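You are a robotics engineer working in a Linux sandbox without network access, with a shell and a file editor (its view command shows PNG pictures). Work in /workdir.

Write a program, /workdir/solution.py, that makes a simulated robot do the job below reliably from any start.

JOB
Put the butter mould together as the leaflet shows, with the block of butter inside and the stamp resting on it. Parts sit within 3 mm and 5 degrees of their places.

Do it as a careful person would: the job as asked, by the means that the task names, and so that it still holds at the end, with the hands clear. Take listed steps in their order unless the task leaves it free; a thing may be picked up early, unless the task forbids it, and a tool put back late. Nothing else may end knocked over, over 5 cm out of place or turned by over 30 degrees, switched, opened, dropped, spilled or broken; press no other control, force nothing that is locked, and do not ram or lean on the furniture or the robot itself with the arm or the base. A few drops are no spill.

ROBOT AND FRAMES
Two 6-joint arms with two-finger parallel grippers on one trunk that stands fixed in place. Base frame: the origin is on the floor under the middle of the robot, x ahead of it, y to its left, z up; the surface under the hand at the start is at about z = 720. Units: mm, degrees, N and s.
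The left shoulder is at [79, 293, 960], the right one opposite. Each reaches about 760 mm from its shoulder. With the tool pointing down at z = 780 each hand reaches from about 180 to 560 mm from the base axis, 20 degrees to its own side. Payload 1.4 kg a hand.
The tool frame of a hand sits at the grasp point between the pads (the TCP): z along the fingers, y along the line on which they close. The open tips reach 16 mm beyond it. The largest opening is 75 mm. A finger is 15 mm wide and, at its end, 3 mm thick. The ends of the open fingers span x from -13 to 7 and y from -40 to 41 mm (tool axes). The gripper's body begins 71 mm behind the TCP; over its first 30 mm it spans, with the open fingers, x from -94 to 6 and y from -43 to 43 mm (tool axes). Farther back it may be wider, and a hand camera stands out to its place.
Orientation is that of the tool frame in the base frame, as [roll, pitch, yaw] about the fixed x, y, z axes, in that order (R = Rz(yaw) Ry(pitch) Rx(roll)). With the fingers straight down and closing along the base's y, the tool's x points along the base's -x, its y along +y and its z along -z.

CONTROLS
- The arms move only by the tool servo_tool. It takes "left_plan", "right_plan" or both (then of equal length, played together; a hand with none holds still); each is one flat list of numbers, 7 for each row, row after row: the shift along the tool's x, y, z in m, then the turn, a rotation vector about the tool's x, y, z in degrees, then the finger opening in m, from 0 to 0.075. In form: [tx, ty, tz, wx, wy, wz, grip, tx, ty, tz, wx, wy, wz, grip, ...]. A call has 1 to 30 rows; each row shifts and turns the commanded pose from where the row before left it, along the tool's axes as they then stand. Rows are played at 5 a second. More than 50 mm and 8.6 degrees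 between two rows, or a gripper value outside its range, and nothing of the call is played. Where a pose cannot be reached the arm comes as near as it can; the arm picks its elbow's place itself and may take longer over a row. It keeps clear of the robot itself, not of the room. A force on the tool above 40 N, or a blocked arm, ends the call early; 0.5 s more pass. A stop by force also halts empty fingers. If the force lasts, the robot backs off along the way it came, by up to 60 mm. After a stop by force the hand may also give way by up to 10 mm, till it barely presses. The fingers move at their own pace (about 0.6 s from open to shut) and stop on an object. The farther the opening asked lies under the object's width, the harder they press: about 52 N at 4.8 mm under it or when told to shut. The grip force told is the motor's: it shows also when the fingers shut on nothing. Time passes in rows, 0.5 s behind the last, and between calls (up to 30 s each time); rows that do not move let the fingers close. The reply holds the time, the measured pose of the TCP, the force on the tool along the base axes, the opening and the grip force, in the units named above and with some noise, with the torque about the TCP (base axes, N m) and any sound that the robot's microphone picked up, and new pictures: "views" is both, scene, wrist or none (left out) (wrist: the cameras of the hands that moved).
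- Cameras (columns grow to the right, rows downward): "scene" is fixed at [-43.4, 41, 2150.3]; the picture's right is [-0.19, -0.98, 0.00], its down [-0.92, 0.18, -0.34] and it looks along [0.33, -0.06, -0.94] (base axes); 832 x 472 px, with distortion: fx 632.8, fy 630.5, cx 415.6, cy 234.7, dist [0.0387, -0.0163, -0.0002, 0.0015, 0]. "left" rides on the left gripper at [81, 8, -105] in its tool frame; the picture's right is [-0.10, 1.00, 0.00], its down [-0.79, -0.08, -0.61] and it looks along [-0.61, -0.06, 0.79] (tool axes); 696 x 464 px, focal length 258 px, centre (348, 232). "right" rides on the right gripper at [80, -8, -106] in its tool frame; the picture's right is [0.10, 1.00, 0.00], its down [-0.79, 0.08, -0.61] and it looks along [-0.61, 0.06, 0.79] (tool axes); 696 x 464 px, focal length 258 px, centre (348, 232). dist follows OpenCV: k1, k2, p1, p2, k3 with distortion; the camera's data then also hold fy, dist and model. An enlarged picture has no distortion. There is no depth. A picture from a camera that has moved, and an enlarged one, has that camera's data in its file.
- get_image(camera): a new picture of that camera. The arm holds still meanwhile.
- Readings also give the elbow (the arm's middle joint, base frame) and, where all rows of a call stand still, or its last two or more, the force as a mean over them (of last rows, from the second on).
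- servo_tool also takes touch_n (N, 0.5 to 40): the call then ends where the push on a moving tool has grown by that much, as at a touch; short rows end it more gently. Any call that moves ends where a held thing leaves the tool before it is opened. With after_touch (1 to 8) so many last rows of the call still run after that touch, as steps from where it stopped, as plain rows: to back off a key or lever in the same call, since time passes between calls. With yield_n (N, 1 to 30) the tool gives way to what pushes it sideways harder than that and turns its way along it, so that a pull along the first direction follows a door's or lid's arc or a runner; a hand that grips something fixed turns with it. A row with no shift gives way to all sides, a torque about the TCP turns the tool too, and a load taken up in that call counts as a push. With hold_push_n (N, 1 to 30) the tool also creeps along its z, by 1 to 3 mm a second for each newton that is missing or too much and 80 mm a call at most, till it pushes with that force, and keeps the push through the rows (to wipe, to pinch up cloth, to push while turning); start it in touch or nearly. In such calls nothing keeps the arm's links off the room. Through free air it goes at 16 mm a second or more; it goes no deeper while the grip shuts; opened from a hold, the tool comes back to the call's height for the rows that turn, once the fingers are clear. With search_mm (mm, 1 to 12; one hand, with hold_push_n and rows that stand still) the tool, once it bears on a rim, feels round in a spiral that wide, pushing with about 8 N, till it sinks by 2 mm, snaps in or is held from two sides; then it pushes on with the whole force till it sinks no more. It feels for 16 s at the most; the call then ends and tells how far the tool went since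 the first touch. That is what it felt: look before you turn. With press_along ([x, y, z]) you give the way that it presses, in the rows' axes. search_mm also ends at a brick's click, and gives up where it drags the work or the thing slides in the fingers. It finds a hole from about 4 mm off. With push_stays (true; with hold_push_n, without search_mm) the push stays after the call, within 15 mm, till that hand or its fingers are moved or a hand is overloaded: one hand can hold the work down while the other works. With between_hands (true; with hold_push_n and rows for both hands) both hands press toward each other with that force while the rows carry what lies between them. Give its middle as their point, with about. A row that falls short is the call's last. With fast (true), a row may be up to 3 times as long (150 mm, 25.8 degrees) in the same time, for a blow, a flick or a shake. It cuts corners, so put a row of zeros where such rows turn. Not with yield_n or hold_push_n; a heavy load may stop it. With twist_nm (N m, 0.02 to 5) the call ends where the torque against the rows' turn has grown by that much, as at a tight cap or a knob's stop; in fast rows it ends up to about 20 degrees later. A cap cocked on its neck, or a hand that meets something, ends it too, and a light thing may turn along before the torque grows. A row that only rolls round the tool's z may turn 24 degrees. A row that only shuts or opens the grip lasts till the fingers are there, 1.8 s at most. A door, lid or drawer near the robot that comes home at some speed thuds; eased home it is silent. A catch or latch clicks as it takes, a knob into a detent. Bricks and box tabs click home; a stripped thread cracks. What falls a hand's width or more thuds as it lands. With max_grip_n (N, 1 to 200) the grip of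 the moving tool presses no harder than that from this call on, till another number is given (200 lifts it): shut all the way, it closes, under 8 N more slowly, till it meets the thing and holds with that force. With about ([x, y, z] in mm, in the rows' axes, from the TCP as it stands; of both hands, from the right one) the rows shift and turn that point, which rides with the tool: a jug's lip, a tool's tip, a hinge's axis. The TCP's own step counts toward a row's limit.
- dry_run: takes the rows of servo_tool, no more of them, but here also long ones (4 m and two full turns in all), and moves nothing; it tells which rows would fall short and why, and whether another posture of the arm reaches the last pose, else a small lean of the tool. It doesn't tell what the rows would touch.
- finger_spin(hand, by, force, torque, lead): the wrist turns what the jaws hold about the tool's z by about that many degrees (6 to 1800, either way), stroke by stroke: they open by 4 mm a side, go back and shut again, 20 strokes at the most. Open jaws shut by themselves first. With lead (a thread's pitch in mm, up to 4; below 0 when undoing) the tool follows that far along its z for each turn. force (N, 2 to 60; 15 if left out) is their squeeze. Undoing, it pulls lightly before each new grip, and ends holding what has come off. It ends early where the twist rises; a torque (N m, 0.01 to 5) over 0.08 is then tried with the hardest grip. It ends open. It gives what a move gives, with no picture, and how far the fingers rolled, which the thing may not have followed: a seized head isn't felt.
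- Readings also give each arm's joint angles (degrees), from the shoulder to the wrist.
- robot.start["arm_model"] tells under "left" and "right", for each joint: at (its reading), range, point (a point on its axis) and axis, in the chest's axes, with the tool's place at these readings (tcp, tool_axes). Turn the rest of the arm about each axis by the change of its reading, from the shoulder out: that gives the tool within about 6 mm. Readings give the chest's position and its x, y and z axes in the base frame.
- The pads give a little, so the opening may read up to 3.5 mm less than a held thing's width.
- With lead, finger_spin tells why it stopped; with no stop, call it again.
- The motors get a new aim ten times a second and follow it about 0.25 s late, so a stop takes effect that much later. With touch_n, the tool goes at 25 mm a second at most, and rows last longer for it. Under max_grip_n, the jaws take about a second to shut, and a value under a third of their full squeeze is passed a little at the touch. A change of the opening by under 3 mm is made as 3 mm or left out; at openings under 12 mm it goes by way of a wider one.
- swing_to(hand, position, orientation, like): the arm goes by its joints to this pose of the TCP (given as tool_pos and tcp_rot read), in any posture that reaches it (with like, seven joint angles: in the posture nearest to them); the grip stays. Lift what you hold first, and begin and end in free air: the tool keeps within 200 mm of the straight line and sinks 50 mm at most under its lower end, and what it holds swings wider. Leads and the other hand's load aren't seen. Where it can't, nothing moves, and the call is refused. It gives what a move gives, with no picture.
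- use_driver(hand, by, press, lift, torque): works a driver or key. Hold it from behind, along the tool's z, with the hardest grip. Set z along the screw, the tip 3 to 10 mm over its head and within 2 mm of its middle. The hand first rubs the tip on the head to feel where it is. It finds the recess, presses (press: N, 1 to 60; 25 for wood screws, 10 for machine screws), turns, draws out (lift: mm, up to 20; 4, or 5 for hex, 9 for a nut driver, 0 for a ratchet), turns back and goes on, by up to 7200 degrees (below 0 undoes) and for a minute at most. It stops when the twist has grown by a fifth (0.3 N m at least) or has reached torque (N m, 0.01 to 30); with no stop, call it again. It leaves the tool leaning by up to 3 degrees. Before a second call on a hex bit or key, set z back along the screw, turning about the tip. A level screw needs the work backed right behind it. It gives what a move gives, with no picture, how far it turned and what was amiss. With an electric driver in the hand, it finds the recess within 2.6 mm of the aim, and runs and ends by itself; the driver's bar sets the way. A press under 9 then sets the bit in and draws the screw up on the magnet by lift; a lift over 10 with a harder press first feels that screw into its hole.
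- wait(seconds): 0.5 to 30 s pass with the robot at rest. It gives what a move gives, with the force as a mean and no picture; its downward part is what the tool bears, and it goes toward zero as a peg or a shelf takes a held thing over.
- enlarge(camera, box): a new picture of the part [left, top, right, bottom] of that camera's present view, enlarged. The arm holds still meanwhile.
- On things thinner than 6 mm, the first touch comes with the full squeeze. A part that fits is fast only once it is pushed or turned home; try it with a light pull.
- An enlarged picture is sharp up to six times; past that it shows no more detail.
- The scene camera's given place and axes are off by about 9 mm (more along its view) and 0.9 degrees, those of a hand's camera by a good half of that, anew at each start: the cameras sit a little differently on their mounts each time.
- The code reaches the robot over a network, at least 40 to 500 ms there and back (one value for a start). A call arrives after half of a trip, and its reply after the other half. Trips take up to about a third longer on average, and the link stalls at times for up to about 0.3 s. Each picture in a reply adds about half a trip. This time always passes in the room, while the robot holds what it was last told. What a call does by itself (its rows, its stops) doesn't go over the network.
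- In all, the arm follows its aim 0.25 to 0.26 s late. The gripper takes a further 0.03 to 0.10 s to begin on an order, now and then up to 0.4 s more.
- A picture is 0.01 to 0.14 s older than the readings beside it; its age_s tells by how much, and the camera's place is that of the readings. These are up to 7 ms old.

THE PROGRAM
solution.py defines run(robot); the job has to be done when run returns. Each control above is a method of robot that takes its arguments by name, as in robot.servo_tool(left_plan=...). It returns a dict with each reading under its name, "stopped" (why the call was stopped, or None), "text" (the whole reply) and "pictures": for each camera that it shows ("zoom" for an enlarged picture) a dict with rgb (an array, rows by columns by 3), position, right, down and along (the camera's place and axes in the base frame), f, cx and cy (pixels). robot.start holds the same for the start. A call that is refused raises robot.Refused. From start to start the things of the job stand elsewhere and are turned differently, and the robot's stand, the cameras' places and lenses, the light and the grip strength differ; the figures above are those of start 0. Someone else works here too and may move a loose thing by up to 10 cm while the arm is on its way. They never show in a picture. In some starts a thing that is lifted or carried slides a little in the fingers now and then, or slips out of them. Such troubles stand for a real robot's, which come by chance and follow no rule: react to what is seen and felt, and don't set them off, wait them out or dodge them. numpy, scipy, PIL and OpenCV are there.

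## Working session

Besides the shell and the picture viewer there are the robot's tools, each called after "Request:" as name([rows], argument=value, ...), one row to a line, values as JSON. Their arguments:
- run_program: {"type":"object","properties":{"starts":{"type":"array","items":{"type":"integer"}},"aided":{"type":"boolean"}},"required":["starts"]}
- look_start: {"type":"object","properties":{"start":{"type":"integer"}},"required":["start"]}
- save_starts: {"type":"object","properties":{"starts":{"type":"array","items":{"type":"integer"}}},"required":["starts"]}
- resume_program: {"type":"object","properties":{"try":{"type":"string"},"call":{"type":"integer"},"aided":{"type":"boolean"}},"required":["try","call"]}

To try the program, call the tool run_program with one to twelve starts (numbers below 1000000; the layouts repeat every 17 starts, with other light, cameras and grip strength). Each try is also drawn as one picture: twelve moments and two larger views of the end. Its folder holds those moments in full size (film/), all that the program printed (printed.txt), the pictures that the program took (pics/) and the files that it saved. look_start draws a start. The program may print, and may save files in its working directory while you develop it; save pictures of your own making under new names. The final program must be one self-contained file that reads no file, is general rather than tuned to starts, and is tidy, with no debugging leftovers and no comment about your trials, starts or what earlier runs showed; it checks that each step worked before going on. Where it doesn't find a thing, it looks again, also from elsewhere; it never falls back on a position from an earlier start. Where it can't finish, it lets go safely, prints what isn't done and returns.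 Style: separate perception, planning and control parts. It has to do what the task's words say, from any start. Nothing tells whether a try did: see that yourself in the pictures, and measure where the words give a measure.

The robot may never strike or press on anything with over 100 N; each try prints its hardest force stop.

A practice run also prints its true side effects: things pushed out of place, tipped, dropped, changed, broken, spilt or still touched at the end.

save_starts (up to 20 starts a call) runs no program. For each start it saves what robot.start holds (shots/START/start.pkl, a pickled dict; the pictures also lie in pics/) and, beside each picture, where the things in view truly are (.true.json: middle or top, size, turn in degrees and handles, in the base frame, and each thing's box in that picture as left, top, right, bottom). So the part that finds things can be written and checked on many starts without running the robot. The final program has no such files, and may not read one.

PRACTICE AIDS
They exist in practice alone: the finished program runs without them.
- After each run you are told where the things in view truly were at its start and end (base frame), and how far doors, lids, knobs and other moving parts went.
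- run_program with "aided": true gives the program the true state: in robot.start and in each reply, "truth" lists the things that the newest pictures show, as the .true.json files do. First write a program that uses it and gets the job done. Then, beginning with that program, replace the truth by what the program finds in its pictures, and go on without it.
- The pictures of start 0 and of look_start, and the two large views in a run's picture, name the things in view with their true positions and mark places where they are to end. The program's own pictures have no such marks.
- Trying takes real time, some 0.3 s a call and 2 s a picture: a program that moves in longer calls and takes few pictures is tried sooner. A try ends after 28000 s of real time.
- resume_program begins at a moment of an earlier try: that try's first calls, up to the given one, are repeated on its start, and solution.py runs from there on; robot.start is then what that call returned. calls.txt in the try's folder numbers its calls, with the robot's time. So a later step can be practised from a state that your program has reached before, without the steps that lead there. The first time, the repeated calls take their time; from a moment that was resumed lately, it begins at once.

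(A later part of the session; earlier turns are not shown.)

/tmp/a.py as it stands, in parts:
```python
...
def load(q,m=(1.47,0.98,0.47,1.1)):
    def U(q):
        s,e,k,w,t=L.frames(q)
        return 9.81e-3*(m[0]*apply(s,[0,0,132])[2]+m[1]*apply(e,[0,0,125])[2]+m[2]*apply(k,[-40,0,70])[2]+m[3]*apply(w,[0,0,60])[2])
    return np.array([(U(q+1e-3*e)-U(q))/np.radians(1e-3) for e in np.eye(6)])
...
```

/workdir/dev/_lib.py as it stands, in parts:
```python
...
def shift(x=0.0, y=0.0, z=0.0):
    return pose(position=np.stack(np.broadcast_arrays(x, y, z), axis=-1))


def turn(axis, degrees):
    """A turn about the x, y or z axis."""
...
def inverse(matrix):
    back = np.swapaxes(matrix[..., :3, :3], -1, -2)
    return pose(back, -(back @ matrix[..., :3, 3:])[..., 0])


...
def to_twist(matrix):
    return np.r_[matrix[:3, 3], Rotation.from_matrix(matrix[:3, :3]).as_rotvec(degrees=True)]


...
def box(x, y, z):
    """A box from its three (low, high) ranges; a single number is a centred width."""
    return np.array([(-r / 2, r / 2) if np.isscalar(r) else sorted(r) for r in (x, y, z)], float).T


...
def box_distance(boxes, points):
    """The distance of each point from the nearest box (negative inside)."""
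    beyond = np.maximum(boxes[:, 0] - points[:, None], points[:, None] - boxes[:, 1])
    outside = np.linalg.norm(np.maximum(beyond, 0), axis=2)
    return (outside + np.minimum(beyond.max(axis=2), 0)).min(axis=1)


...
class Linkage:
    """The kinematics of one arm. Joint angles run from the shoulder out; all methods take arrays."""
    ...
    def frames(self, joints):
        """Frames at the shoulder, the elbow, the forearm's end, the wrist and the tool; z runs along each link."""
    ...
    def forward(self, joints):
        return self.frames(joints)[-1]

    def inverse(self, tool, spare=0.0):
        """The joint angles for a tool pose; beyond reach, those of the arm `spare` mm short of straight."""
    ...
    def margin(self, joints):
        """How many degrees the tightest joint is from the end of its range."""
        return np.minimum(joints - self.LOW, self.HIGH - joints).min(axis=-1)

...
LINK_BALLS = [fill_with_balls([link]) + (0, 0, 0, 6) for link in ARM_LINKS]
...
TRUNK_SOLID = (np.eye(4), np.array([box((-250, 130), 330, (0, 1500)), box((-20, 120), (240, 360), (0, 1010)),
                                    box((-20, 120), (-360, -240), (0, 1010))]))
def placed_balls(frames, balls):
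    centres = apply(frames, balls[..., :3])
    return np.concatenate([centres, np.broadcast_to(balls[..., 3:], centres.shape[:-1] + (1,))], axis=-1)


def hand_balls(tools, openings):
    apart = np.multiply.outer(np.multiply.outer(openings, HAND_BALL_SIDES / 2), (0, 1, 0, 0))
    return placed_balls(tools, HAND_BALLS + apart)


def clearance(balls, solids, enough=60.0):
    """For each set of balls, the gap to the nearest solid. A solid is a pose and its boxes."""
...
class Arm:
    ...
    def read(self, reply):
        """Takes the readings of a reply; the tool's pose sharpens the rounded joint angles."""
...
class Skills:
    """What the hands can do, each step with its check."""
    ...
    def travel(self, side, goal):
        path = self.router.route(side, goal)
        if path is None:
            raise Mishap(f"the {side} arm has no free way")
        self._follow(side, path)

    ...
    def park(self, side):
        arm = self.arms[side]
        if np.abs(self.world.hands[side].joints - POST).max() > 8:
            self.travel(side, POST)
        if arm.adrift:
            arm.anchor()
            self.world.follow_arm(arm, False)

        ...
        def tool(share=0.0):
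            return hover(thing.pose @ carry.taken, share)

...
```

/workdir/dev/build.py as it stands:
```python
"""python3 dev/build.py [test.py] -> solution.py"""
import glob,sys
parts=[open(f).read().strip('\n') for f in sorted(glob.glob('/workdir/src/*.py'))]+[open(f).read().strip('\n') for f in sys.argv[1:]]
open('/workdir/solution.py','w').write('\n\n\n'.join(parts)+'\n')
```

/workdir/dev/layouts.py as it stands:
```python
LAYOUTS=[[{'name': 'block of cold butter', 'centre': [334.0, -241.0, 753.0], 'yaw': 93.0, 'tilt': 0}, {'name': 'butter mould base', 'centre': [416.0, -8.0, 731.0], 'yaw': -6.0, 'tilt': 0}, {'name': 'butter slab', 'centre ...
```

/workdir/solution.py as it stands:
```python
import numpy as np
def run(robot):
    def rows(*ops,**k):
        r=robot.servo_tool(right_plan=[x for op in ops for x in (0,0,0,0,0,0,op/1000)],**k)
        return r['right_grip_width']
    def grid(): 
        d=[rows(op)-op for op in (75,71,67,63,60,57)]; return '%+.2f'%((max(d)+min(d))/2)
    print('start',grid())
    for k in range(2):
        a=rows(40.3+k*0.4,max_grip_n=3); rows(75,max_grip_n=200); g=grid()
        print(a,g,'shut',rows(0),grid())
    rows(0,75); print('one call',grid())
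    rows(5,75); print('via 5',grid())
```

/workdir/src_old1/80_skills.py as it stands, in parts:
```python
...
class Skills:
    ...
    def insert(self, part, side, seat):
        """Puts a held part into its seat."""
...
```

```bash
cd /workdir; cat dev/brief.sh; bash dev/brief.sh runs/023_start2 | cut -c1-200
```

```text
#!/bin/bash
# brief log: plans, mishaps, results
grep -E "===|MISHAP|SEATED|STOP|SOUND|taken|push_home False|survey|END|Error" $1/log.txt | cut -c1-170
[19 8s]  survey 21 lost []
[19 8s] === PLAN side board left cost 6.7 [-42.5   0.   56.6   0.  -50.    0. ] TABLE [458.  58.] [365.4  36.5]
[31 70s]  taken, width 11.3 in hand [-2.5 -0.5 -0.4 -0.4  0.2 -0.2]
[38 85s] === PLAN side board right cost 2.0 [-26.2   0.   57.7   0.  -40.    0. ] SEAT [ -0.  -33.5]
[42 102s] MISHAP the side board lies otherwise than thought in take
[43 105s] === PLAN side board right cost 4.7 [ 42.7  -0.   55.4  90.   -0.  155.9] SEAT [ 0.  33.5]
[63 139s]  taken, width 11.3 in hand [-1.4  0.2 -0.7  0.2 -0.2 -0.1]
[87 184s]  SEATED side board
[87 184s] === PLAN side board left cost 8.5 [ 42.7  -0.   55.4  90.   -0.  155.9] TABLE [450.2  65. ] [351.3  88. ]
[104 238s]  taken, width 11.3 in hand [-1.  -0.1  0.4 -0.1 -0.4 -0.2]
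[111 252s] === PLAN side board right cost 2.0 [-26.2   0.   57.7   0.  -40.    0. ] SEAT [ -0.  -33.5]
[124 276s]  taken, width 11.3 in hand [ 0.9  0.1 -1.6 -0.   0.5  0.1]
[149 320s]  SEATED side board
[149 320s] === PLAN end board right cost 3.6 [  2.2   0.3  48.7  60.8   8.8 167. ] SEAT [52.  0.]
[167 352s]  taken, width 9.0 in hand [-3.2 -0.4  3.5 -0.4 -0.1  0.5]
[193 403s]  > push_home False
[249 494s]  SEATED end board
[249 494s] === PLAN end board left cost 3.8 [  2.5  -0.   54.6  76.1  -0.  163.1] SEAT [-52.   0.]
[262 518s]  taken, width 9.0 in hand [ 1.8  0.2 -1.9  0.3 -0.5 -0.3]
[313 620s]  > push_home False
[359 703s]  SEATED end board
[359 703s] === PLAN hoop right cost 5.6 [ 73.1 -13.6  20.7  23.5 -23.5  87.8] SEAT [0. 0.]
[372 726s]  taken, width 10.9 in hand [-0.2  0.5 -1.5 -0.1  0.3  0.4]
[393 766s]  > push_home False
[435 841s]  SEATED hoop
[435 841s] === PLAN butter right cost 7.7 [ -6.7   0.   45.4   0.  -60.    0. ] SEAT [0. 0.]
[447 860s]  taken, width 48.0 in hand [-0.   0.2  1.6  0.2  1.6 -0.2]
[492 930s]  SEATED butter
[492 930s] === PLAN stamp left cost 4.3 [   4.7    4.7   48.4  -69.2  -28.7 -119.8] SEAT [0. 0.]
[494 938s] MISHAP the left arm has no free way in travel
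[494 938s] === PLAN stamp left cost 6.2 [   4.6    4.6   49.6  -58.   -24.  -124.5] SEAT [0. 0.]
[496 947s] STOP servo_tool None [('left hand out of reach, approached as far as the arm can', "row 30 (row 30: the arm would meet the robot's body; short by 18.0 mm and 2
[496 947s] MISHAP the left arm was stopped: out of reach in travel
[500 958s] === PLAN stamp left cost 7.9 [   4.7    4.7   48.4  -69.2  -28.7 -119.8] SEAT [0. 0.]
[501 960s] MISHAP the left arm has no free way in travel
[501 960s] === PLAN stamp left cost 9.9 [   4.6    4.6   49.6  -58.   -24.  -124.5] SEAT [0. 0.]
[503 968s] STOP servo_tool None [('left hand out of reach, approached as far as the arm can', "row 30 (row 30: the arm would meet the robot's body; short by 17.0 mm and 2
[503 968s] MISHAP the left arm was stopped: out of reach in travel
[507 980s] === PLAN stamp right cost 2.1 [-2.6 -1.5 54.   0.   0.  30. ] TABLE [ 284.9 -178. ] [78.3 96.1]
[511 1017s] STOP servo_tool None [('right hand out of reach, approached as far as the arm can', "row 7 (row 7: the arm would meet the robot's body; short by 7.0 mm and 0.
[511 1017s] MISHAP the right arm was stopped: out of reach in take
[514 1025s] === PLAN stamp right cost 2.2 [ -1.7   1.   54.4   2.6   9.8 -29.9] TABLE [ 257.2 -152.4] [65.4 68.9]
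[531 1072s]  taken, width 28.9 in hand [ 4.9 -3.9 -2.7 -5.2 -5.   6.6]
[531 1072s] MISHAP the right arm has no free way in travel
[532 1078s] === ONWARD stamp right cost 2.2 [ -1.2   0.1  57.7   6.9  15.9 -36.2] TABLE [ 255.5 -188.3] [118.5  86.1]
[539 1122s] === PLAN stamp right cost 1.8 [  4.4  -4.4  50.7  46.7 -19.3 128.3] SEAT [0. 0.]
[554 1147s]  taken, width 28.9 in hand [ 0.2 -0.2  1.   0.  -0.2 -0.5]
[599 1227s]  SEATED stamp
[599 1227s] === PLAN None
[604 1234s] END real 3277 s cpu 381 s
```

```bash
cd /workdir; bash dev/brief.sh runs/023_start1 | cut -c1-200; ls runs/023_start1 | grep -v ov_
```

```text
[19 8s]  survey 21 lost []
[19 8s] === PLAN side board left cost 0.1 [ -4.    0.   60.4   0.  -10.    0. ] SEAT [ -0.  -33.5]
[22 38s] MISHAP the side board lies otherwise than thought in take
[23 41s] === PLAN side board left cost 0.1 [  4.   -0.   60.4  15.7  -0.  179.3] SEAT [ 0.  33.5]
[35 62s]  taken, width 11.3 in hand [-1.7 -0.4  1.5 -0.4  0.  -0.1]
[36 65s] STOP servo_tool stopped in row 4 (left hand): the held thing left the tool; the commanded pose is now the measured one []
[36 65s] MISHAP the side board left the fingers in travel
[46 75s]  survey 44 lost []
[46 75s] === PLAN side board left cost 2.1 [-1.9 -0.7 61.4  6.  10.   0.5] SEAT [ -0.  -33.5]
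[62 118s]  taken, width 11.3 in hand [ 1.  -0.1 -1.2 -0.3 -0.9 -0.1]
[84 161s]  SEATED side board
[84 161s] === PLAN NO WAY
[84 161s] MISHAP no hand has a way to make the next step in _advance
[85 167s] === PLAN NO WAY
[85 167s] MISHAP no hand has a way to make the next step in _advance
[85 167s] === PLAN NO WAY
[85 167s] MISHAP no hand has a way to make the next step in _advance
[85 167s] === PLAN NO WAY
[85 167s] MISHAP no hand has a way to make the next step in _advance
[85 167s] === PLAN NO WAY
[85 167s] MISHAP no hand has a way to make the next step in _advance
[85 167s] === PLAN NO WAY
[85 167s] MISHAP no hand has a way to make the next step in _advance
[86 179s] END real 384 s cpu 36 s
calls.txt
film
film.png
find_043.pkl
fit_013.pkl
fit_014.pkl
fit_016.pkl
fit_033.pkl
fit_034.pkl
fit_035.pkl
fit_039.pkl
fit_040.pkl
fit_041.pkl
log.txt
moves.pkl
pics
printed.txt
solution.py
state_000.pkl
state_022.pkl
state_036.pkl
state_084.pkl
state_085.pkl
```

```bash
cd /workdir/dev; python3 -c "
from layouts import LAYOUTS
for n in range(17):
    L=LAYOUTS[n]; o=[]
    for t in L:
        if t['name'] in ('butter mould base','mould hoop','block of cold butter','butter stamp','long board rack','short board rack') or 'pail' in t['name']:
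            o.append('%s(%.0f,%.0f,%.0f)'%(t['name'].split()[-1][:5] if 'rack' not in t['name'] else t['name'][:1].upper()+'R',t['centre'][0],t['centre'][1],t['yaw']))
    print(n,' '.join(sorted(o)))
print(sorted({t['name'] for n in range(17) for t in LAYOUTS[n]}))
"; grep -h "meet the robot" ../runs/*/log.txt | cut -c1-260 | tail -20; grep -l "meet the robot" ../runs/*/log.txt
```

```text
0 LR(619,273,-67) SR(382,158,-26) base(416,-8,-6) butte(334,-241,93) hoop(563,-204,-105) stamp(504,-473,121)
1 LR(576,254,-113) SR(400,267,-16) base(340,32,-87) butte(550,-99,169) hoop(683,-251,-101) stamp(563,-417,-105)
2 SR(513,147,-7) base(629,-29,-108) butte(364,-94,-41) hoop(400,-368,131) stamp(207,-198,-137)
3 LR(575,321,-104) SR(390,291,-10) base(487,50,173) butte(367,-486,-145) hoop(621,-243,79) stamp(561,-468,97)
4 LR(569,269,-100) SR(382,190,32) base(485,19,172) butte(488,-282,58) hoop(553,-147,-2) stamp(404,-434,-43)
5 LR(505,350,-62) SR(358,300,0) base(434,125,-170) butte(492,-31,-79) hoop(562,-239,94) stamp(400,-344,103)
6 LR(649,304,-77) SR(323,284,-3) base(443,58,149) butte(590,-128,140) hoop(344,-379,-69) stamp(550,-258,62)
7 LR(611,294,-89) SR(471,358,11) base(468,63,-171) butte(531,-152,-11) hoop(585,-289,155) stamp(366,-318,-63)
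8 SR(458,184,-31) base(520,-124,-4) butte(340,-141,-116) hoop(586,-418,45) stamp(350,-525,-88)
9 LR(511,140,-101) SR(325,170,14) base(534,-118,-110) butte(298,-286,-85) hoop(548,-475,31) stamp(364,-500,52)
10 LR(495,299,-85) SR(347,255,8) base(456,2,-119) butte(346,-190,8) hoop(490,-351,87) stamp(300,-522,-165)
11 SR(498,172,-1) base(530,-119,-121) butte(359,-274,88) hoop(605,-445,-83) stamp(475,-516,-91)
12 LR(499,218,-101) SR(301,198,32) base(511,-216,89) butte(261,-68,-81) hoop(502,-475,33) stamp(286,-512,-78)
13 SR(575,80,-58) base(529,-204,-48) butte(297,-120,67) hoop(352,-561,-72) stamp(392,-395,-153)
14 LR(555,200,-110) SR(389,131,11) base(575,-62,54) butte(392,-40,65) hoop(594,-323,179) stamp(503,-532,71)
15 LR(514,210,-85) SR(377,198,28) base(498,-54,150) butte(439,-275,71) hoop(614,-381,-151) stamp(432,-431,-18)
16 LR(551,168,-111) SR(402,189,16) base(493,-63,-30) butte(475,-350,-94) hoop(674,-479,-130) stamp(346,-473,97)
['block of cold butter', 'butter mould base', 'butter mould leaflet', 'butter slab', 'butter stamp', 'dark end board', 'grooved side board', 'long board rack', 'mould hoop', 'short board rack']
[496 947s] STOP servo_tool None [('left hand out of reach, approached as far as the arm can', "row 30 (row 30: the arm would meet the robot's body; short by 18.0 mm and 2.0 degrees)")]
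[503 968s] STOP servo_tool None [('left hand out of reach, approached as far as the arm can', "row 30 (row 30: the arm would meet the robot's body; short by 17.0 mm and 2.0 degrees)")]
[511 1017s] STOP servo_tool None [('right hand out of reach, approached as far as the arm can', "row 7 (row 7: the arm would meet the robot's body; short by 7.0 mm and 0.0 degrees)")]
../runs/023_start2/log.txt
```

View /workdir/runs/023_start1/film.png

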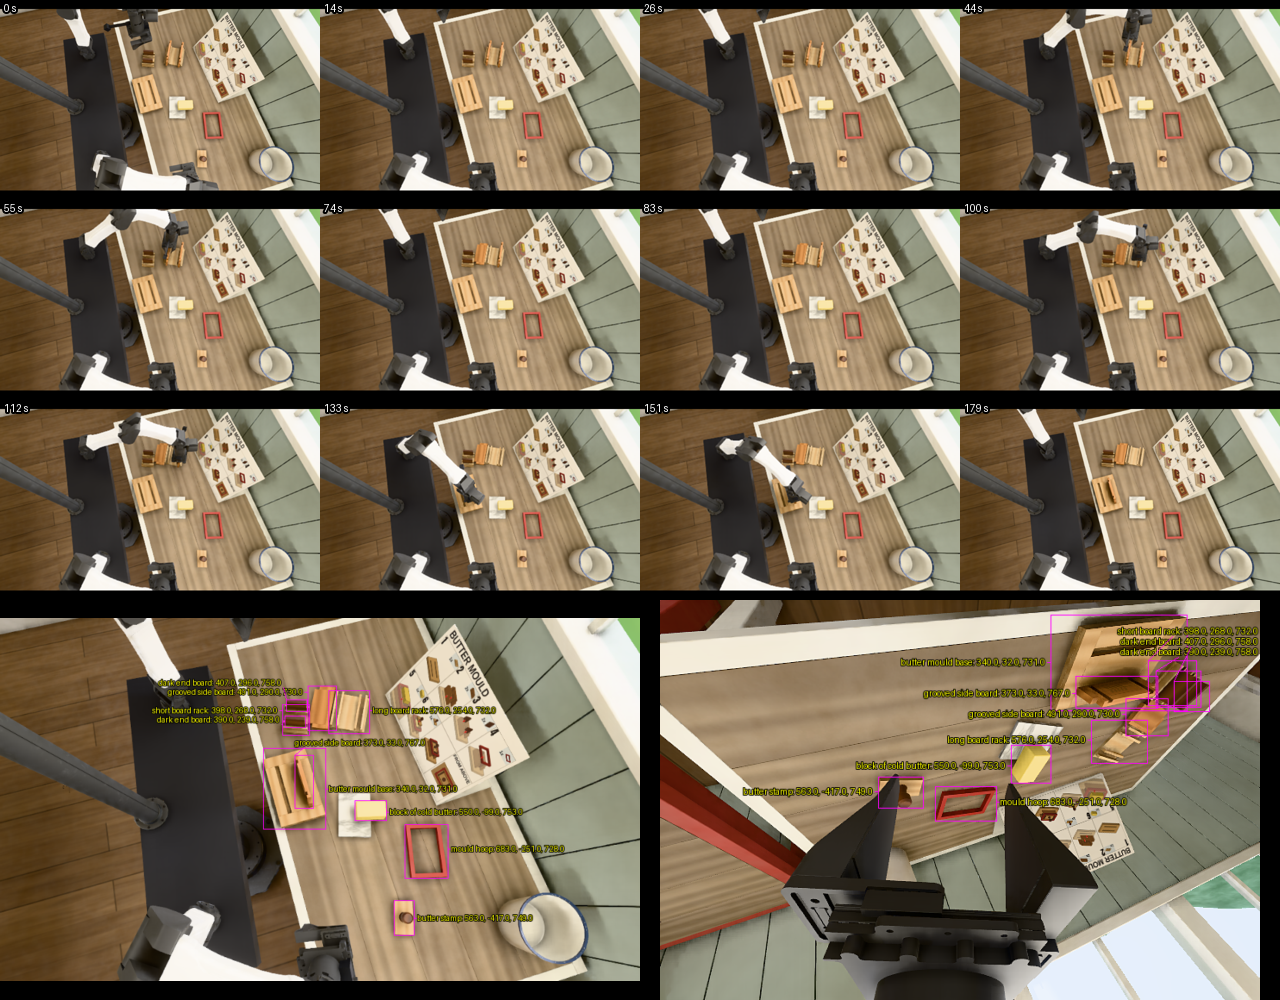

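```bash
cd /workdir; cat dev/drops.py; grep -h -B3 "left the fingers" runs/02[23]_*/log.txt | grep -E "STOP|MISHAP|taken" | cut -c1-150; grep -c "left the fingers" runs/0[12]*/log.txt | grep -v ":0"; ls -d runs/0[12]*/log.txt | wc -l; python3 dev/build.py; python3 -c "import ast;ast.parse(open('solution.py').read())"
```

```text
# Practice only: opens the fingers during some carries, to exercise the recovery.
DROP={'rng':None,'done':set(),'arm':False}
def before_travel(s,side,goal):
    part=s.world.held()
    if DROP['rng'] is None: DROP['rng']=np.random.default_rng(int(abs(s.world.robot.start['pictures']['scene']['position'][0])*10)+globals().get('DROPSEED',0))
    if part is not None and part.kind.fit and part.parent.name==side and id(part) not in DROP['done']:
        DROP['done'].add(id(part))
        if DROP['rng'].random()<DROPS.get(part.name,0): DROP['arm']=True
wrap(Skills,'travel',before=before_travel)
_play=Arm._play
def play(s,aims,**k):
    if not DROP['arm'] or len(aims)<8: return _play(s,aims,**k)
    DROP['arm']=False; n=int(DROP['rng'].integers(4,len(aims))); log('TEST DROP at row',n,'of',len(aims))
    _play(s,aims[:n]); s.opening=min(s.width+9,75); _play(s,(aims[n:n+2]+aims[-1:])[:2]); s.opening=0; _play(s,[s.aim]*8)
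    return True
Arm._play=play
[302 598s] STOP servo_tool stopped in row 9 (left hand): the held thing left the tool; the commanded pose is now the measured one []
[302 598s] MISHAP the left arm was stopped: stopped in row 9 (left hand): the held thing left the tool; the commanded pose is now the measured one in 
[303 603s] MISHAP the butter left the fingers in rise
[234 458s]  taken, width 10.9 in hand [ 0.  -4.3  2.   0.1  0.1  0.2]
[235 461s] STOP servo_tool stopped in row 7 (right hand): the held thing left the tool; the commanded pose is now the measured one []
[235 461s] MISHAP the hoop left the fingers in travel
[44 105s]  taken, width 11.5 in hand [-0.8  0.1 -0.   0.1  0.1  0.1]
[45 109s] STOP servo_tool stopped in row 17 (left hand): the held thing left the tool; the commanded pose is now the measured one []
[45 109s] MISHAP the side board left the fingers in travel
[35 62s]  taken, width 11.3 in hand [-1.7 -0.4  1.5 -0.4  0.  -0.1]
[36 65s] STOP servo_tool stopped in row 4 (left hand): the held thing left the tool; the commanded pose is now the measured one []
[36 65s] MISHAP the side board left the fingers in travel
[251 473s]  taken, width 48.6 in hand [ 1.1 -1.  -3.  -0.8 -1.3 -0.2]
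[252 480s] STOP servo_tool stopped in row 26 (left hand): the held thing left the tool; the commanded pose is now the measured one []
[252 480s] MISHAP the butter left the fingers in travel
[78 243s]  taken, width 11.4 in hand [ 0.5  0.   0.6 -0.1  0.1 -0.1]
[79 245s] STOP servo_tool stopped in row 5 (left hand): the held thing left the tool; the commanded pose is now the measured one []
[79 245s] MISHAP the side board left the fingers in travel
[187 500s] STOP servo_tool stopped in row 1 (right hand): the held thing left the tool; the commanded pose is now the measured one []
[187 500s] MISHAP the side board left the fingers in rise
[240 430s]  taken, width 11.2 in hand [ 0.  -0.6 -0.4 -0.  -0.1 -0. ]
[241 432s] STOP servo_tool stopped in row 5 (right hand): the held thing left the tool; the commanded pose is now the measured one []
[241 432s] MISHAP the hoop left the fingers in travel
[272 488s]  taken, width 11.2 in hand [  0.7  -1.4 -22.8  -0.1  -0.6   0. ]
[273 490s] STOP servo_tool stopped in row 1 (right hand): the held thing left the tool; the commanded pose is now the measured one []
[273 490s] MISHAP the hoop left the fingers in travel
[344 618s]  taken, width 47.8 in hand [ 0.8  0.  -0.8  0.  -1.4  0. ]
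[345 621s] STOP servo_tool stopped in row 6 (right hand): the held thing left the tool; the commanded pose is now the measured one []
[345 621s] MISHAP the butter left the fingers in travel
[422 746s]  taken, width 28.9 in hand [-1.1 -0.9  1.9 -0.3  0.5 -0.3]
[423 748s] STOP servo_tool stopped in row 7 (right hand): the held thing left the tool; the commanded pose is now the measured one []
[423 748s] MISHAP the stamp left the fingers in travel
runs/015_start3/log.txt:3
runs/015_start9/log.txt:1
runs/022_start10/log.txt:1
runs/022_start4/log.txt:1
runs/022_start9/log.txt:1
runs/023_start1/log.txt:1
runs/023_start10/log.txt:1
runs/023_start11/log.txt:2
runs/023_start3/log.txt:4
46
```

Request:
run_program(starts=[10,15])

```text
start 10: the program ran to its end; ended at 686 s after 372 calls; force stops 0; side effects: none; picture: runs/034_start10/film.png
truly, at the start (base frame, mm): butter mould base middle [456.0, 2.0, 731.0], turned -119.0 degrees; grooved side board middle [535.0, 302.0, 763.0], turned -85.0 degrees; dark end board middle [351.0, 225.0, 758.0], turned -82.0 degrees; grooved side board middle [455.0, 296.0, 763.0], turned -85.0 degrees; dark end board middle [343.0, 284.0, 758.0], turned -82.0 degrees; mould hoop middle [490.0, -351.0, 728.0], turned 87.0 degrees; block of cold butter middle [346.0, -190.0, 753.0], turned 8.0 degrees; butter stamp middle [300.0, -522.0, 749.0], turned -165.0 degrees; butter slab middle [337.0, -236.0, 725.0], turned -89.0 degrees; short board rack middle [347.0, 255.0, 732.0], turned 8.0 degrees; long board rack middle [495.0, 299.0, 732.0], turned -85.0 degrees
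truly, at the end (base frame, mm): butter mould base middle [455.0, 3.0, 731.0], turned -119.0 degrees; grooved side board middle [425.0, 19.0, 767.0], turned 61.0 degrees; dark end board middle [429.0, -42.0, 772.0], turned -119.0 degrees; grooved side board middle [483.0, -13.0, 767.0], turned -119.0 degrees; dark end board middle [479.0, 49.0, 772.0], turned -119.0 degrees; mould hoop middle [455.0, 3.0, 794.0], turned 61.0 degrees; block of cold butter middle [454.0, 6.0, 765.0], turned 62.0 degrees; butter stamp middle [454.0, 5.0, 817.0], turned -119.0 degrees; short board rack middle [347.0, 255.0, 732.0], turned 8.0 degrees; butter slab middle [337.0, -236.0, 725.0], turned -89.0 degrees; long board rack middle [495.0, 299.0, 732.0], turned -85.0 degrees
The mould is put together.

start 15: the program ran to its end; ended at 765 s after 357 calls; force stops 0; side effects: none; picture: runs/034_start15/film.png
truly, at the start (base frame, mm): butter mould base middle [498.0, -54.0, 731.0], turned 150.0 degrees; grooved side board middle [554.0, 213.0, 763.0], turned -85.0 degrees; dark end board middle [392.0, 172.0, 758.0], turned -62.0 degrees; grooved side board middle [474.0, 206.0, 763.0], turned -85.0 degrees; dark end board middle [363.0, 225.0, 758.0], turned -62.0 degrees; mould hoop middle [614.0, -381.0, 728.0], turned -151.0 degrees; block of cold butter middle [439.0, -275.0, 750.0], turned 71.0 degrees; butter stamp middle [432.0, -431.0, 749.0], turned -18.0 degrees; short board rack middle [377.0, 198.0, 732.0], turned 28.0 degrees; long board rack middle [514.0, 210.0, 732.0], turned -85.0 degrees; butter slab middle [370.0, -298.0, 725.0], turned -86.0 degrees
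truly, at the end (base frame, mm): butter mould base middle [495.0, -53.0, 731.0], turned 150.0 degrees; grooved side board middle [511.0, -24.0, 767.0], turned -30.0 degrees; dark end board middle [539.0, -79.0, 772.0], turned -30.0 degrees; grooved side board middle [478.0, -82.0, 767.0], turned 150.0 degrees; dark end board middle [449.0, -28.0, 772.0], turned -30.0 degrees; mould hoop middle [495.0, -53.0, 794.0], turned -30.0 degrees; block of cold butter middle [492.0, -53.0, 765.0], turned -30.0 degrees; butter stamp middle [494.0, -55.0, 817.0], turned -30.0 degrees; butter slab middle [370.0, -298.0, 725.0], turned -86.0 degrees; short board rack middle [378.0, 197.0, 732.0], turned 29.0 degrees; long board rack middle [516.0, 210.0, 732.0], turned -84.0 degrees
The mould is put together.
```

```bash
cd /workdir; cp solution.py dev/fallback_034.py; cd dev; cat > /tmp/t.py <<'EOF'
import sys; sys.path.insert(0,'/workdir/dev')
from offline import *
M=pickle.load(open('/workdir/runs/023_start2/moves.pkl','rb'))
def rep(side,q):
    L=Linkage(side); *links,_,tool=L.frames(q)
    B=[placed_balls(*p) for p in zip(links,LINK_BALLS)]+[hand_balls(tool,58)]
    o=[]
    for b in B[1:]:
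        d=box_distance(TRUNK_SOLID[1][:1],b[:,:3])-b[:,3]; i=d.argmin(); o.append('%.0f@%s'%(d[i],b[i].round()))
    print(side,q,tool[:3,3],*o)
for m in M:
    if not m['done']: print('STOP',m['call']); rep(m['side'],m['q']); [rep(m['side'],p) for p in m['path']]
print()
for m in M:
    if m['done'] and 510<m['call']<556: rep(m['side'],m['q'])
EOF
python3 /tmp/t.py
```

```text
STOP 496
left [ 66.   28.6 117.3 -12.4  72.2 -18.8] [ 219.3 -150.6  829.4] -44@[ 120.  165. 1196.   44.] 26@[ 196.   -6. 1018.   40.] 25@[ 171. -156.  927.   16.]
left [-32.3   4.4  98.   76.7  65.5 -32.8] [304.3 398.7 993.4] 111@[  92.  320. 1227.   44.] 299@[ 305.  455. 1225.   40.] 254@[ 192.  428. 1079.   17.]
left [ 67.8  29.3 117.2 -14.4  72.1 -18.6] [ 207.6 -160.2  829. ] -48@[ 117.  161. 1194.   44.] 17@[ 187.  -11. 1014.   40.] 12@[ 158. -162.  926.   16.]
left [ 67.8  29.3 117.2 -14.4  72.1 -18.6] [ 207.6 -160.2  829. ] -48@[ 117.  161. 1194.   44.] 17@[ 187.  -11. 1014.   40.] 12@[ 158. -162.  926.   16.]
STOP 503
left [ 65.9  29.2 117.1 -12.2  72.1 -19. ] [ 219.6 -149.3  824.9] -46@[ 121.  163. 1195.   44.] 27@[ 197.   -7. 1015.   40.] 25@[ 171. -155.  922.   16.]
left [-32.7   4.4  97.9  77.   66.5 -33.5] [301.3 402.4 993.1] 112@[  92.  321. 1227.   44.] 300@[ 304.  457. 1226.   40.] 255@[ 295.  380. 1065.   16.]
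left [ 67.8  29.3 117.2 -14.4  72.1 -18.6] [ 207.6 -160.2  829. ] -48@[ 117.  161. 1194.   44.] 17@[ 187.  -11. 1014.   40.] 12@[ 158. -162.  926.   16.]
left [ 67.8  29.3 117.2 -14.4  72.1 -18.6] [ 207.6 -160.2  829. ] -48@[ 117.  161. 1194.   44.] 17@[ 187.  -11. 1014.   40.] 12@[ 158. -162.  926.   16.]
STOP 511
right [ 42.4   0.5 141.5  37.5  92.  -30.9] [ 215.8 -196.2  828.3] 8@[ 165. -204. 1135.   44.] 51@[ 221. -153. 1064.   40.] 28@[ 174. -173.  887.   16.]
right [ 42.3  -1.2 141.5  39.   92.8 -30.9] [ 215.6 -200.1  834.4] 9@[ 161. -208. 1138.   44.] 49@[ 219. -155. 1070.   40.] 28@[ 173. -176.  892.   16.]
right [ 42.5   2.9 143.8  33.9  92.5 -30.8] [ 210.9 -202.   813.1] 8@[ 167. -202. 1125.   44.] 49@[ 219. -155.  980.   40.] 25@[ 169. -177.  871.   16.]

right [ 42.3  -7.9 133.5  54.2  92.  -30.8] [ 213.  -199.2  888.1] 12@[ 152. -217. 1170.   44.] 50@[ 220. -155. 1124.   40.] 27@[ 171. -175.  946.   16.]
right [-32.8   6.3  97.7  77.9  68.8 -29.8] [ 295.9 -404.9  985.8] 116@[  99. -325. 1218.   44.] 306@[ 309. -461. 1149.   40.] 252@[ 190. -428. 1081.   17.]
right [ 29.2  10.  129.1  52.1  90.1  15.9] [ 214.6 -200.3  846.7] 41@[ 186. -230. 1160.   44.] 114@[ 283. -175. 1004.   40.] 24@[ 148. -202.  974.   17.]
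right [ 29.5  15.1 133.8  42.8  89.7  16. ] [ 207.5 -201.4  809.5] 39@[ 169. -238. 1183.   44.] 108@[ 278. -177.  966.   40.] 23@[ 142. -204.  938.   17.]
right [ 29.9  16.1 134.5  40.2  89.7  16.4] [ 208.8 -199.   801.6] 38@[ 172. -236. 1181.   44.] 107@[ 277. -175.  959.   40.] 22@[ 142. -202.  929.   17.]
right [ 30.   21.  137.   32.8  89.6  16.6] [ 204.9 -200.4  773.8] 39@[ 181. -230. 1165.   44.] 104@[ 273. -177.  931.   40.] 22@[ 138. -203.  901.   17.]
right [ 29.9  15.7 135.4  39.3  89.6  16.5] [ 207.  -199.7  800.1] 38@[ 170. -237. 1181.   44.] 105@[ 274. -177.  958.   40.] 22@[ 139. -203.  927.   17.]
right [ 29.7   2.9 125.5  61.6  89.7  16.3] [ 209.2 -199.7  889.3] 39@[ 168. -238. 1186.   44.] 106@[ 276. -177. 1048.   40.] 23@[ 141. -203. 1016.   17.]
right [  7.2   8.4 144.3  30.9  75.8  79.3] [ 250.4 -192.6  807.5] 81@[ 147. -289. 1182.   44.] 142@[ 276. -273.  959.   40.] 82@[ 229. -140.  940.   17.]
right [ 11.1  16.4 146.   20.8  79.6  77.4] [ 245.5 -190.   768.9] 75@[ 155. -281. 1217.   44.] 133@[ 276. -258.  926.   40.] 68@[ 215. -132.  898.   17.]
right [ 10.    5.6 142.7  34.8  79.5  76.2] [ 247.3 -193.5  817.1] 77@[ 142. -286. 1192.   44.] 136@[ 277. -262.  974.   40.] 69@[ 216. -136.  946.   17.]
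right [  2.2   0.6 142.6  44.5  52.4 -99. ] [ 250.3 -225.7  832.6] 89@[ 123. -298. 1196.   44.] 146@[ 266. -292.  993.   40.] 71@[ 206. -208.  930.   16.]
right [  6.3   5.7 147.5  30.8  52.5 -93.6] [ 248.  -212.6  798.6] 83@[ 140. -291. 1188.   44.] 134@[ 262. -278.  959.   40.] 62@[ 203. -194.  896.   16.]
right [  7.4   7.2 148.3  27.6  52.6 -92.3] [ 248.2 -208.8  791.3] 81@[ 145. -289. 1186.   44.] 131@[ 262. -274.  952.   40.] 61@[ 202. -190.  888.   16.]
right [ 10.4  12.8 150.8  17.1  52.6 -88.6] [ 246.3 -198.6  766.6] 76@[ 158. -282. 1174.   44.] 122@[ 259. -263.  927.   40.] 56@[ 200. -179.  863.   16.]
right [ 10.5   5.8 148.8  25.7  52.6 -88.5] [ 248.3 -197.7  794.4] 77@[ 164. -281. 1144.   44.] 123@[ 260. -263.  955.   40.] 57@[ 202. -179.  891.   16.]
right [26.5 61.6 40.8 39.3 91.  -0.9] [615.7 -27.2 876.2] 112@[ 284. -188. 1090.   44.] 342@[ 512.  -75. 1087.   40.] 340@[487. -83. 911.  17.]
```

View /workdir/runs/023_start2/film.png

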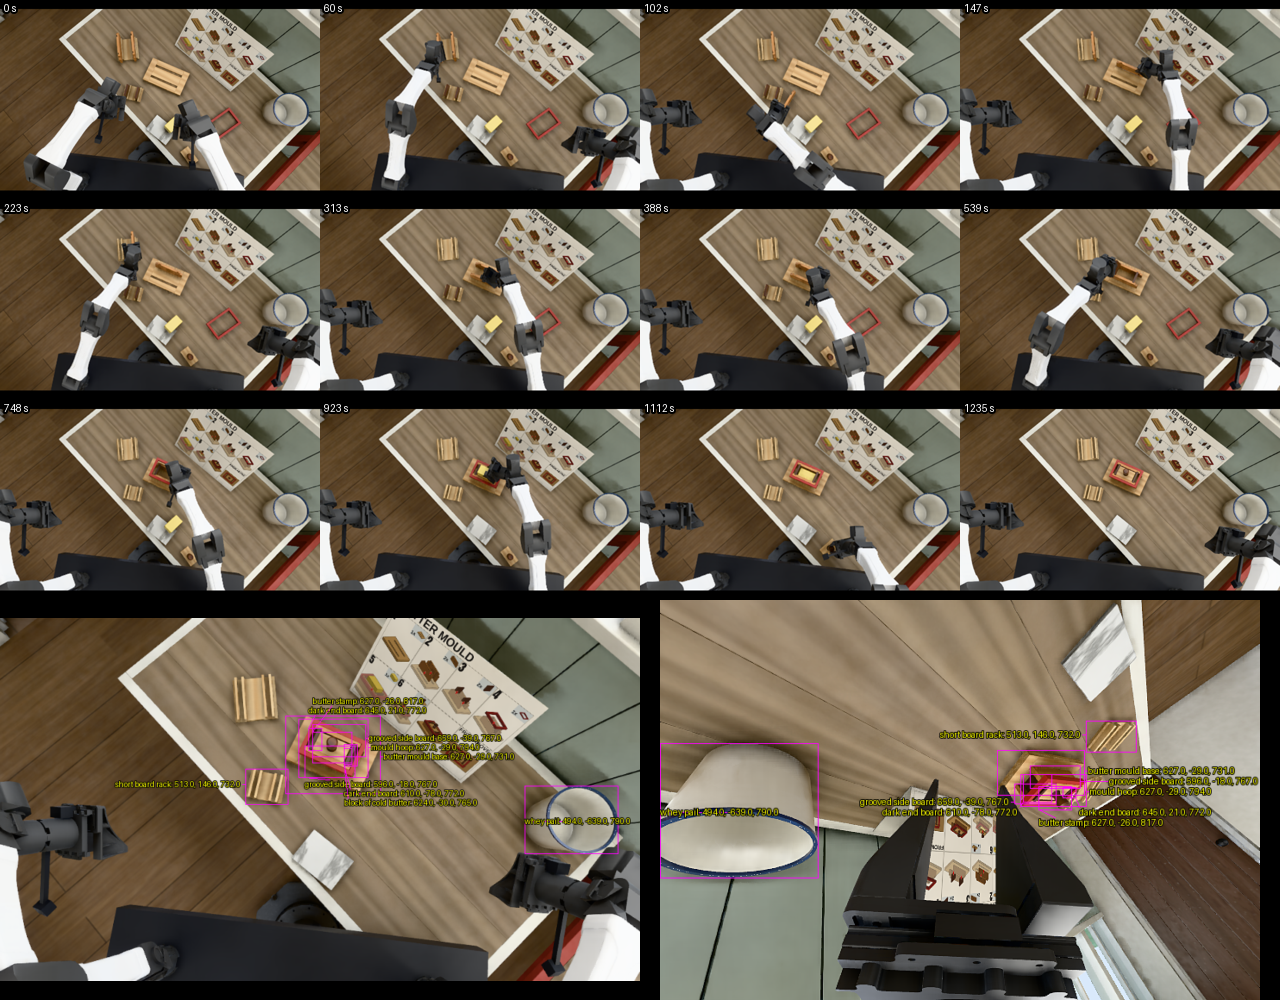

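```bash
cd /workdir; cat > dev/t_body.py <<'EOF'
import pickle,time
def run(robot):
    rng=np.random.default_rng(0); out=[]; t0=time.time()
    S=Skills(robot); S.park('left'); S.park('right')
    for side in ('right','left'):
        S.travel(side,np.array([20,15,92,70,90,0.])); arm=S.arms[side]; L=arm.linkage; n=0
        while n<(450 if side=='right' else 150):
            tool=shift(rng.uniform(120,300),L.sign*rng.uniform(-520,200),rng.uniform(740,950))@turn('z',rng.uniform(0,360))@turn('y',rng.uniform(0,60))@turn('z',rng.uniform(0,360))@DOWN
            q=L.inverse(tool)
            if L.margin(q)<3: continue
            c=clearance(hand_balls(tool,60),[TRUNK_SOLID],200)
            if c<-70 or c>70: continue
            n+=1; T=L.forward(np.linspace(arm.aim,q,7))
            rows=[np.r_[to_twist(s)*(1e-3,1e-3,1e-3,1,1,1),0.075] for s in inverse(T[:-1])@T[1:]]
            try: r=robot.dry_run(**{side+'_plan':np.ravel(rows).tolist()})['text']
            except robot.Refused as e: r='REF '+str(e)
            out.append((side,arm.aim.copy(),q,r))
        S.park(side)
    pickle.dump(out,open('body.pkl','wb')); print(time.time()-t0); [print(o[3][:400]) for o in out[:4]]
EOF
python3 dev/build.py dev/t_body.py
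```

```text
(no output)
```

Request:
run_program(starts=[2], aided=true)

```text
start 2: the program ran to its end; ended at 53 s after 608 calls; force stops 0; side effects: none; picture: runs/035_start2/film.png
truly, at the start (base frame, mm): butter mould base middle [629.0, -29.0, 731.0], turned -108.0 degrees; grooved side board middle [780.0, 175.0, 763.0], turned -167.0 degrees; dark end board middle [510.0, 117.0, 758.0], turned -97.0 degrees; grooved side board middle [762.0, 253.0, 763.0], turned -167.0 degrees; dark end board middle [517.0, 177.0, 758.0], turned -97.0 degrees; mould hoop middle [400.0, -368.0, 728.0], turned 131.0 degrees; block of cold butter middle [364.0, -94.0, 751.0], turned -41.0 degrees; butter stamp middle [207.0, -198.0, 749.0], turned -137.0 degrees; butter slab middle [328.0, -35.0, 725.0], turned -122.0 degrees; short board rack middle [513.0, 147.0, 732.0], turned -7.0 degrees
truly, at the end (base frame, mm): butter mould base middle [629.0, -29.0, 731.0], turned -108.0 degrees; grooved side board middle [780.0, 175.0, 763.0], turned -167.0 degrees; dark end board middle [510.0, 117.0, 758.0], turned -97.0 degrees; grooved side board middle [762.0, 253.0, 763.0], turned -167.0 degrees; dark end board middle [517.0, 177.0, 758.0], turned -97.0 degrees; mould hoop middle [400.0, -368.0, 728.0], turned 131.0 degrees; block of cold butter middle [364.0, -94.0, 751.0], turned -41.0 degrees; butter stamp middle [207.0, -198.0, 749.0], turned -137.0 degrees; whey pail middle [494.0, -639.0, 790.0], turned -131.0 degrees; short board rack middle [513.0, 147.0, 732.0], turned -7.0 degrees
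120.02500653266907
right hand would fall short: row 6 (row 6: the arm would meet the robot's body; short by 19.0 mm and 3.0 degrees; no clear posture reaches the last pose from here; it does with the tool turned by [-13.0, 7.0, 3.0] degrees about the base axes)
right hand would fall short: row 6 (row 6: the arm would meet the robot's body; short by 22.0 mm and 6.0 degrees; no clear posture reaches the last pose from here)
every row is in reach
every row is in reach
```

```bash
cd /workdir/dev; cat > /tmp/t.py <<'EOF'
import sys; sys.path.insert(0,'/workdir/dev')
from offline import *
import re
from scipy.optimize import differential_evolution
D=pickle.load(open('/workdir/runs/035_start2/body.pkl','rb'))
print(collections.Counter(re.sub(r'[-\d.]+','#',(re.findall(r'row 6: ([^;]*)',d[3]) or [d[3][:30]])[0]) for d in D))
y=np.array(["row 6: the arm would meet the robot's body" in d[3] for d in D]); ok=np.array(['every row' in d[3] for d in D])
D=[d for d,a,b in zip(D,y,ok) if a or b]; y=y[y|ok]
B=[];H=[]
for side,_,q,_ in D:
    L=Linkage(side); *links,_,tool=L.frames(q)
    B.append(np.vstack([placed_balls(*p) for p in list(zip(links,LINK_BALLS))[1:]])); H.append(hand_balls(tool,75))
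B=np.array(B);H=np.array(H)
def gap(X,boxes): return clearance(X,[(np.eye(4),np.array(boxes))],200.)
g=gap(H,TRUNK_SOLID[1]); print('now: blocked gaps top',np.sort(g[y])[-15:],'free low',np.sort(g[~y])[:15])
def model(p): return [box((-250,p[0]),2*p[1],(0,p[2])),box((-250,p[3]),2*p[4],(p[5],p[6]))]
def loss(p):
    g=gap(H,model(p)); return np.log1p(np.exp(np.clip(np.where(y,g,-g)/4,-30,6))).sum()
r=differential_evolution(loss,[(60,200),(30,250),(800,1100),(60,200),(250,500),(750,960),(900,1100)],maxiter=25,popsize=8,seed=0,polish=False); print(r.x,r.fun)
g=gap(H,model(r.x)); print('blocked gaps top',np.sort(g[y])[-25:],'free low',np.sort(g[~y])[:25])
for i in np.flatnonzero(y&(g>8)): print(D[i][0],D[i][2],Linkage(D[i][0]).forward(D[i][2])[:3,3],g[i].round(),gap(B[i],model(r.x)).round(),re.findall('short by [^;]*',D[i][3]))
EOF
time python3 /tmp/t.py
```

```text
Counter({'every row is in reach': 305, "the arm would meet the robot's body": 190, 'right hand would fall short: r': 75, 'left hand would fall short: ro': 30})
now: blocked gaps top [38.6 40.6 41.7 42.5 43.  43.3 44.4 47.6 48.8 51.5 55.6 56.1 58.6 59.9 61.6] free low [-69.5 -69.2 -67.5 -66.7 -64.8 -63.1 -62.4 -61.  -60.9 -60.4 -59.5 -56.3 -55.4 -54.4 -53.5]
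[162.2 242.4 850.3 141.4 422.4 816.1 901. ] 272.2857489946386
blocked gaps top [ 4.1  4.5  4.6  5.1  5.7  5.9  5.9  6.5  6.8  6.9  9.3  9.9 10.  10.2 10.5 13.4 16.3 16.9 18.6 19.1 19.7 25.6 30.3 31.9 33.1] free low [-49.7 -48.9 -32.7 -29.5 -28.7 -27.8 -27.  -25.6 -23.2 -21.6 -21.4 -20.1 -19.4 -18.8 -18.5 -17.7 -16.1 -15.9 -15.6 -15.  -13.3 -12.7 -11.6 -10.8  -9. ]
right [-29.1 -27.8 168.2  -7.5  96.4  18.5] [ 273.8 -424.4  848.5] 10.0 64.0 ['short by 4.0 mm and 1.0 degrees']
right [-31.   13.6 157.    6.1  81.9  93.6] [ 264.2 -344.4  752.9] 17.0 37.0 ['short by 8.0 mm and 5.0 degrees']
right [ 26.5  -2.5 139.5  78.3 127.6  51.6] [ 152.5 -336.8  916.3] 9.0 108.0 ['short by 6.0 mm and 1.0 degrees']
right [ 46.3   1.4 135.9  80.7 105.6 -38.9] [ 160.  -298.5  927. ] 19.0 83.0 ['short by 7.0 mm and 3.0 degrees']
right [ -12.1  -58.4  152.    59.3  103.3 -110.3] [ 200.2 -410.4  948.4] 32.0 137.0 ['short by 13.0 mm and 6.0 degrees']
right [-28.7  10.2 150.4  23.3  91.2 -60.9] [ 186.2 -416.8  771.1] 10.0 59.0 ['short by 14.0 mm and 1.0 degrees']
right [-21.6   2.7 136.5  55.4  92.3 -77.5] [ 198.5 -408.1  849. ] 19.0 122.0 ['short by 8.0 mm and 1.0 degrees']
right [  9.8  32.5 143.   36.1 121.4 -56.5] [ 195.3 -396.5  788.2] 10.0 64.0 ['short by 14.0 mm and 4.0 degrees']
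right [  5.6 -28.5 152.   36.1 131.    1.4] [ 230.  -392.2  904.1] 30.0 116.0 ['short by 34.0 mm and 7.0 degrees']
right [-64.8 -33.7 151.1  31.6  88.   -0.1] [ 152.1 -482.8  891.4] 26.0 117.0 ['short by 41.0 mm and 10.0 degrees']
right [ 22.2  -0.8 139.6  83.9 123.3 -99.4] [ 200.8 -380.3  935.4] 33.0 105.0 ['short by 15.0 mm and 11.0 degrees']
right [-42.7 -32.4 137.1  74.2  91.5  -5.9] [ 121.2 -368.7  937.9] 20.0 166.0 ['short by 17.0 mm and 4.0 degrees']
right [  -3.4   -5.7  155.9   29.8   89.1 -106.5] [ 237.8 -350.2  799.2] 10.0 68.0 ['short by 6.0 mm and 2.0 degrees']
right [-40.3  12.  157.5  -3.5  70.3  27.8] [ 257.3 -368.6  761.9] 13.0 29.0 ['short by 10.0 mm and 4.0 degrees']
left [  4.7  36.9 134.   54.2 126.1 -61. ] [199.9 417.9 822.8] 16.0 93.0 ['short by 10.0 mm and 3.0 degrees']
real	0m28.199s
user	0m51.434s
sys	0m4.179s
```

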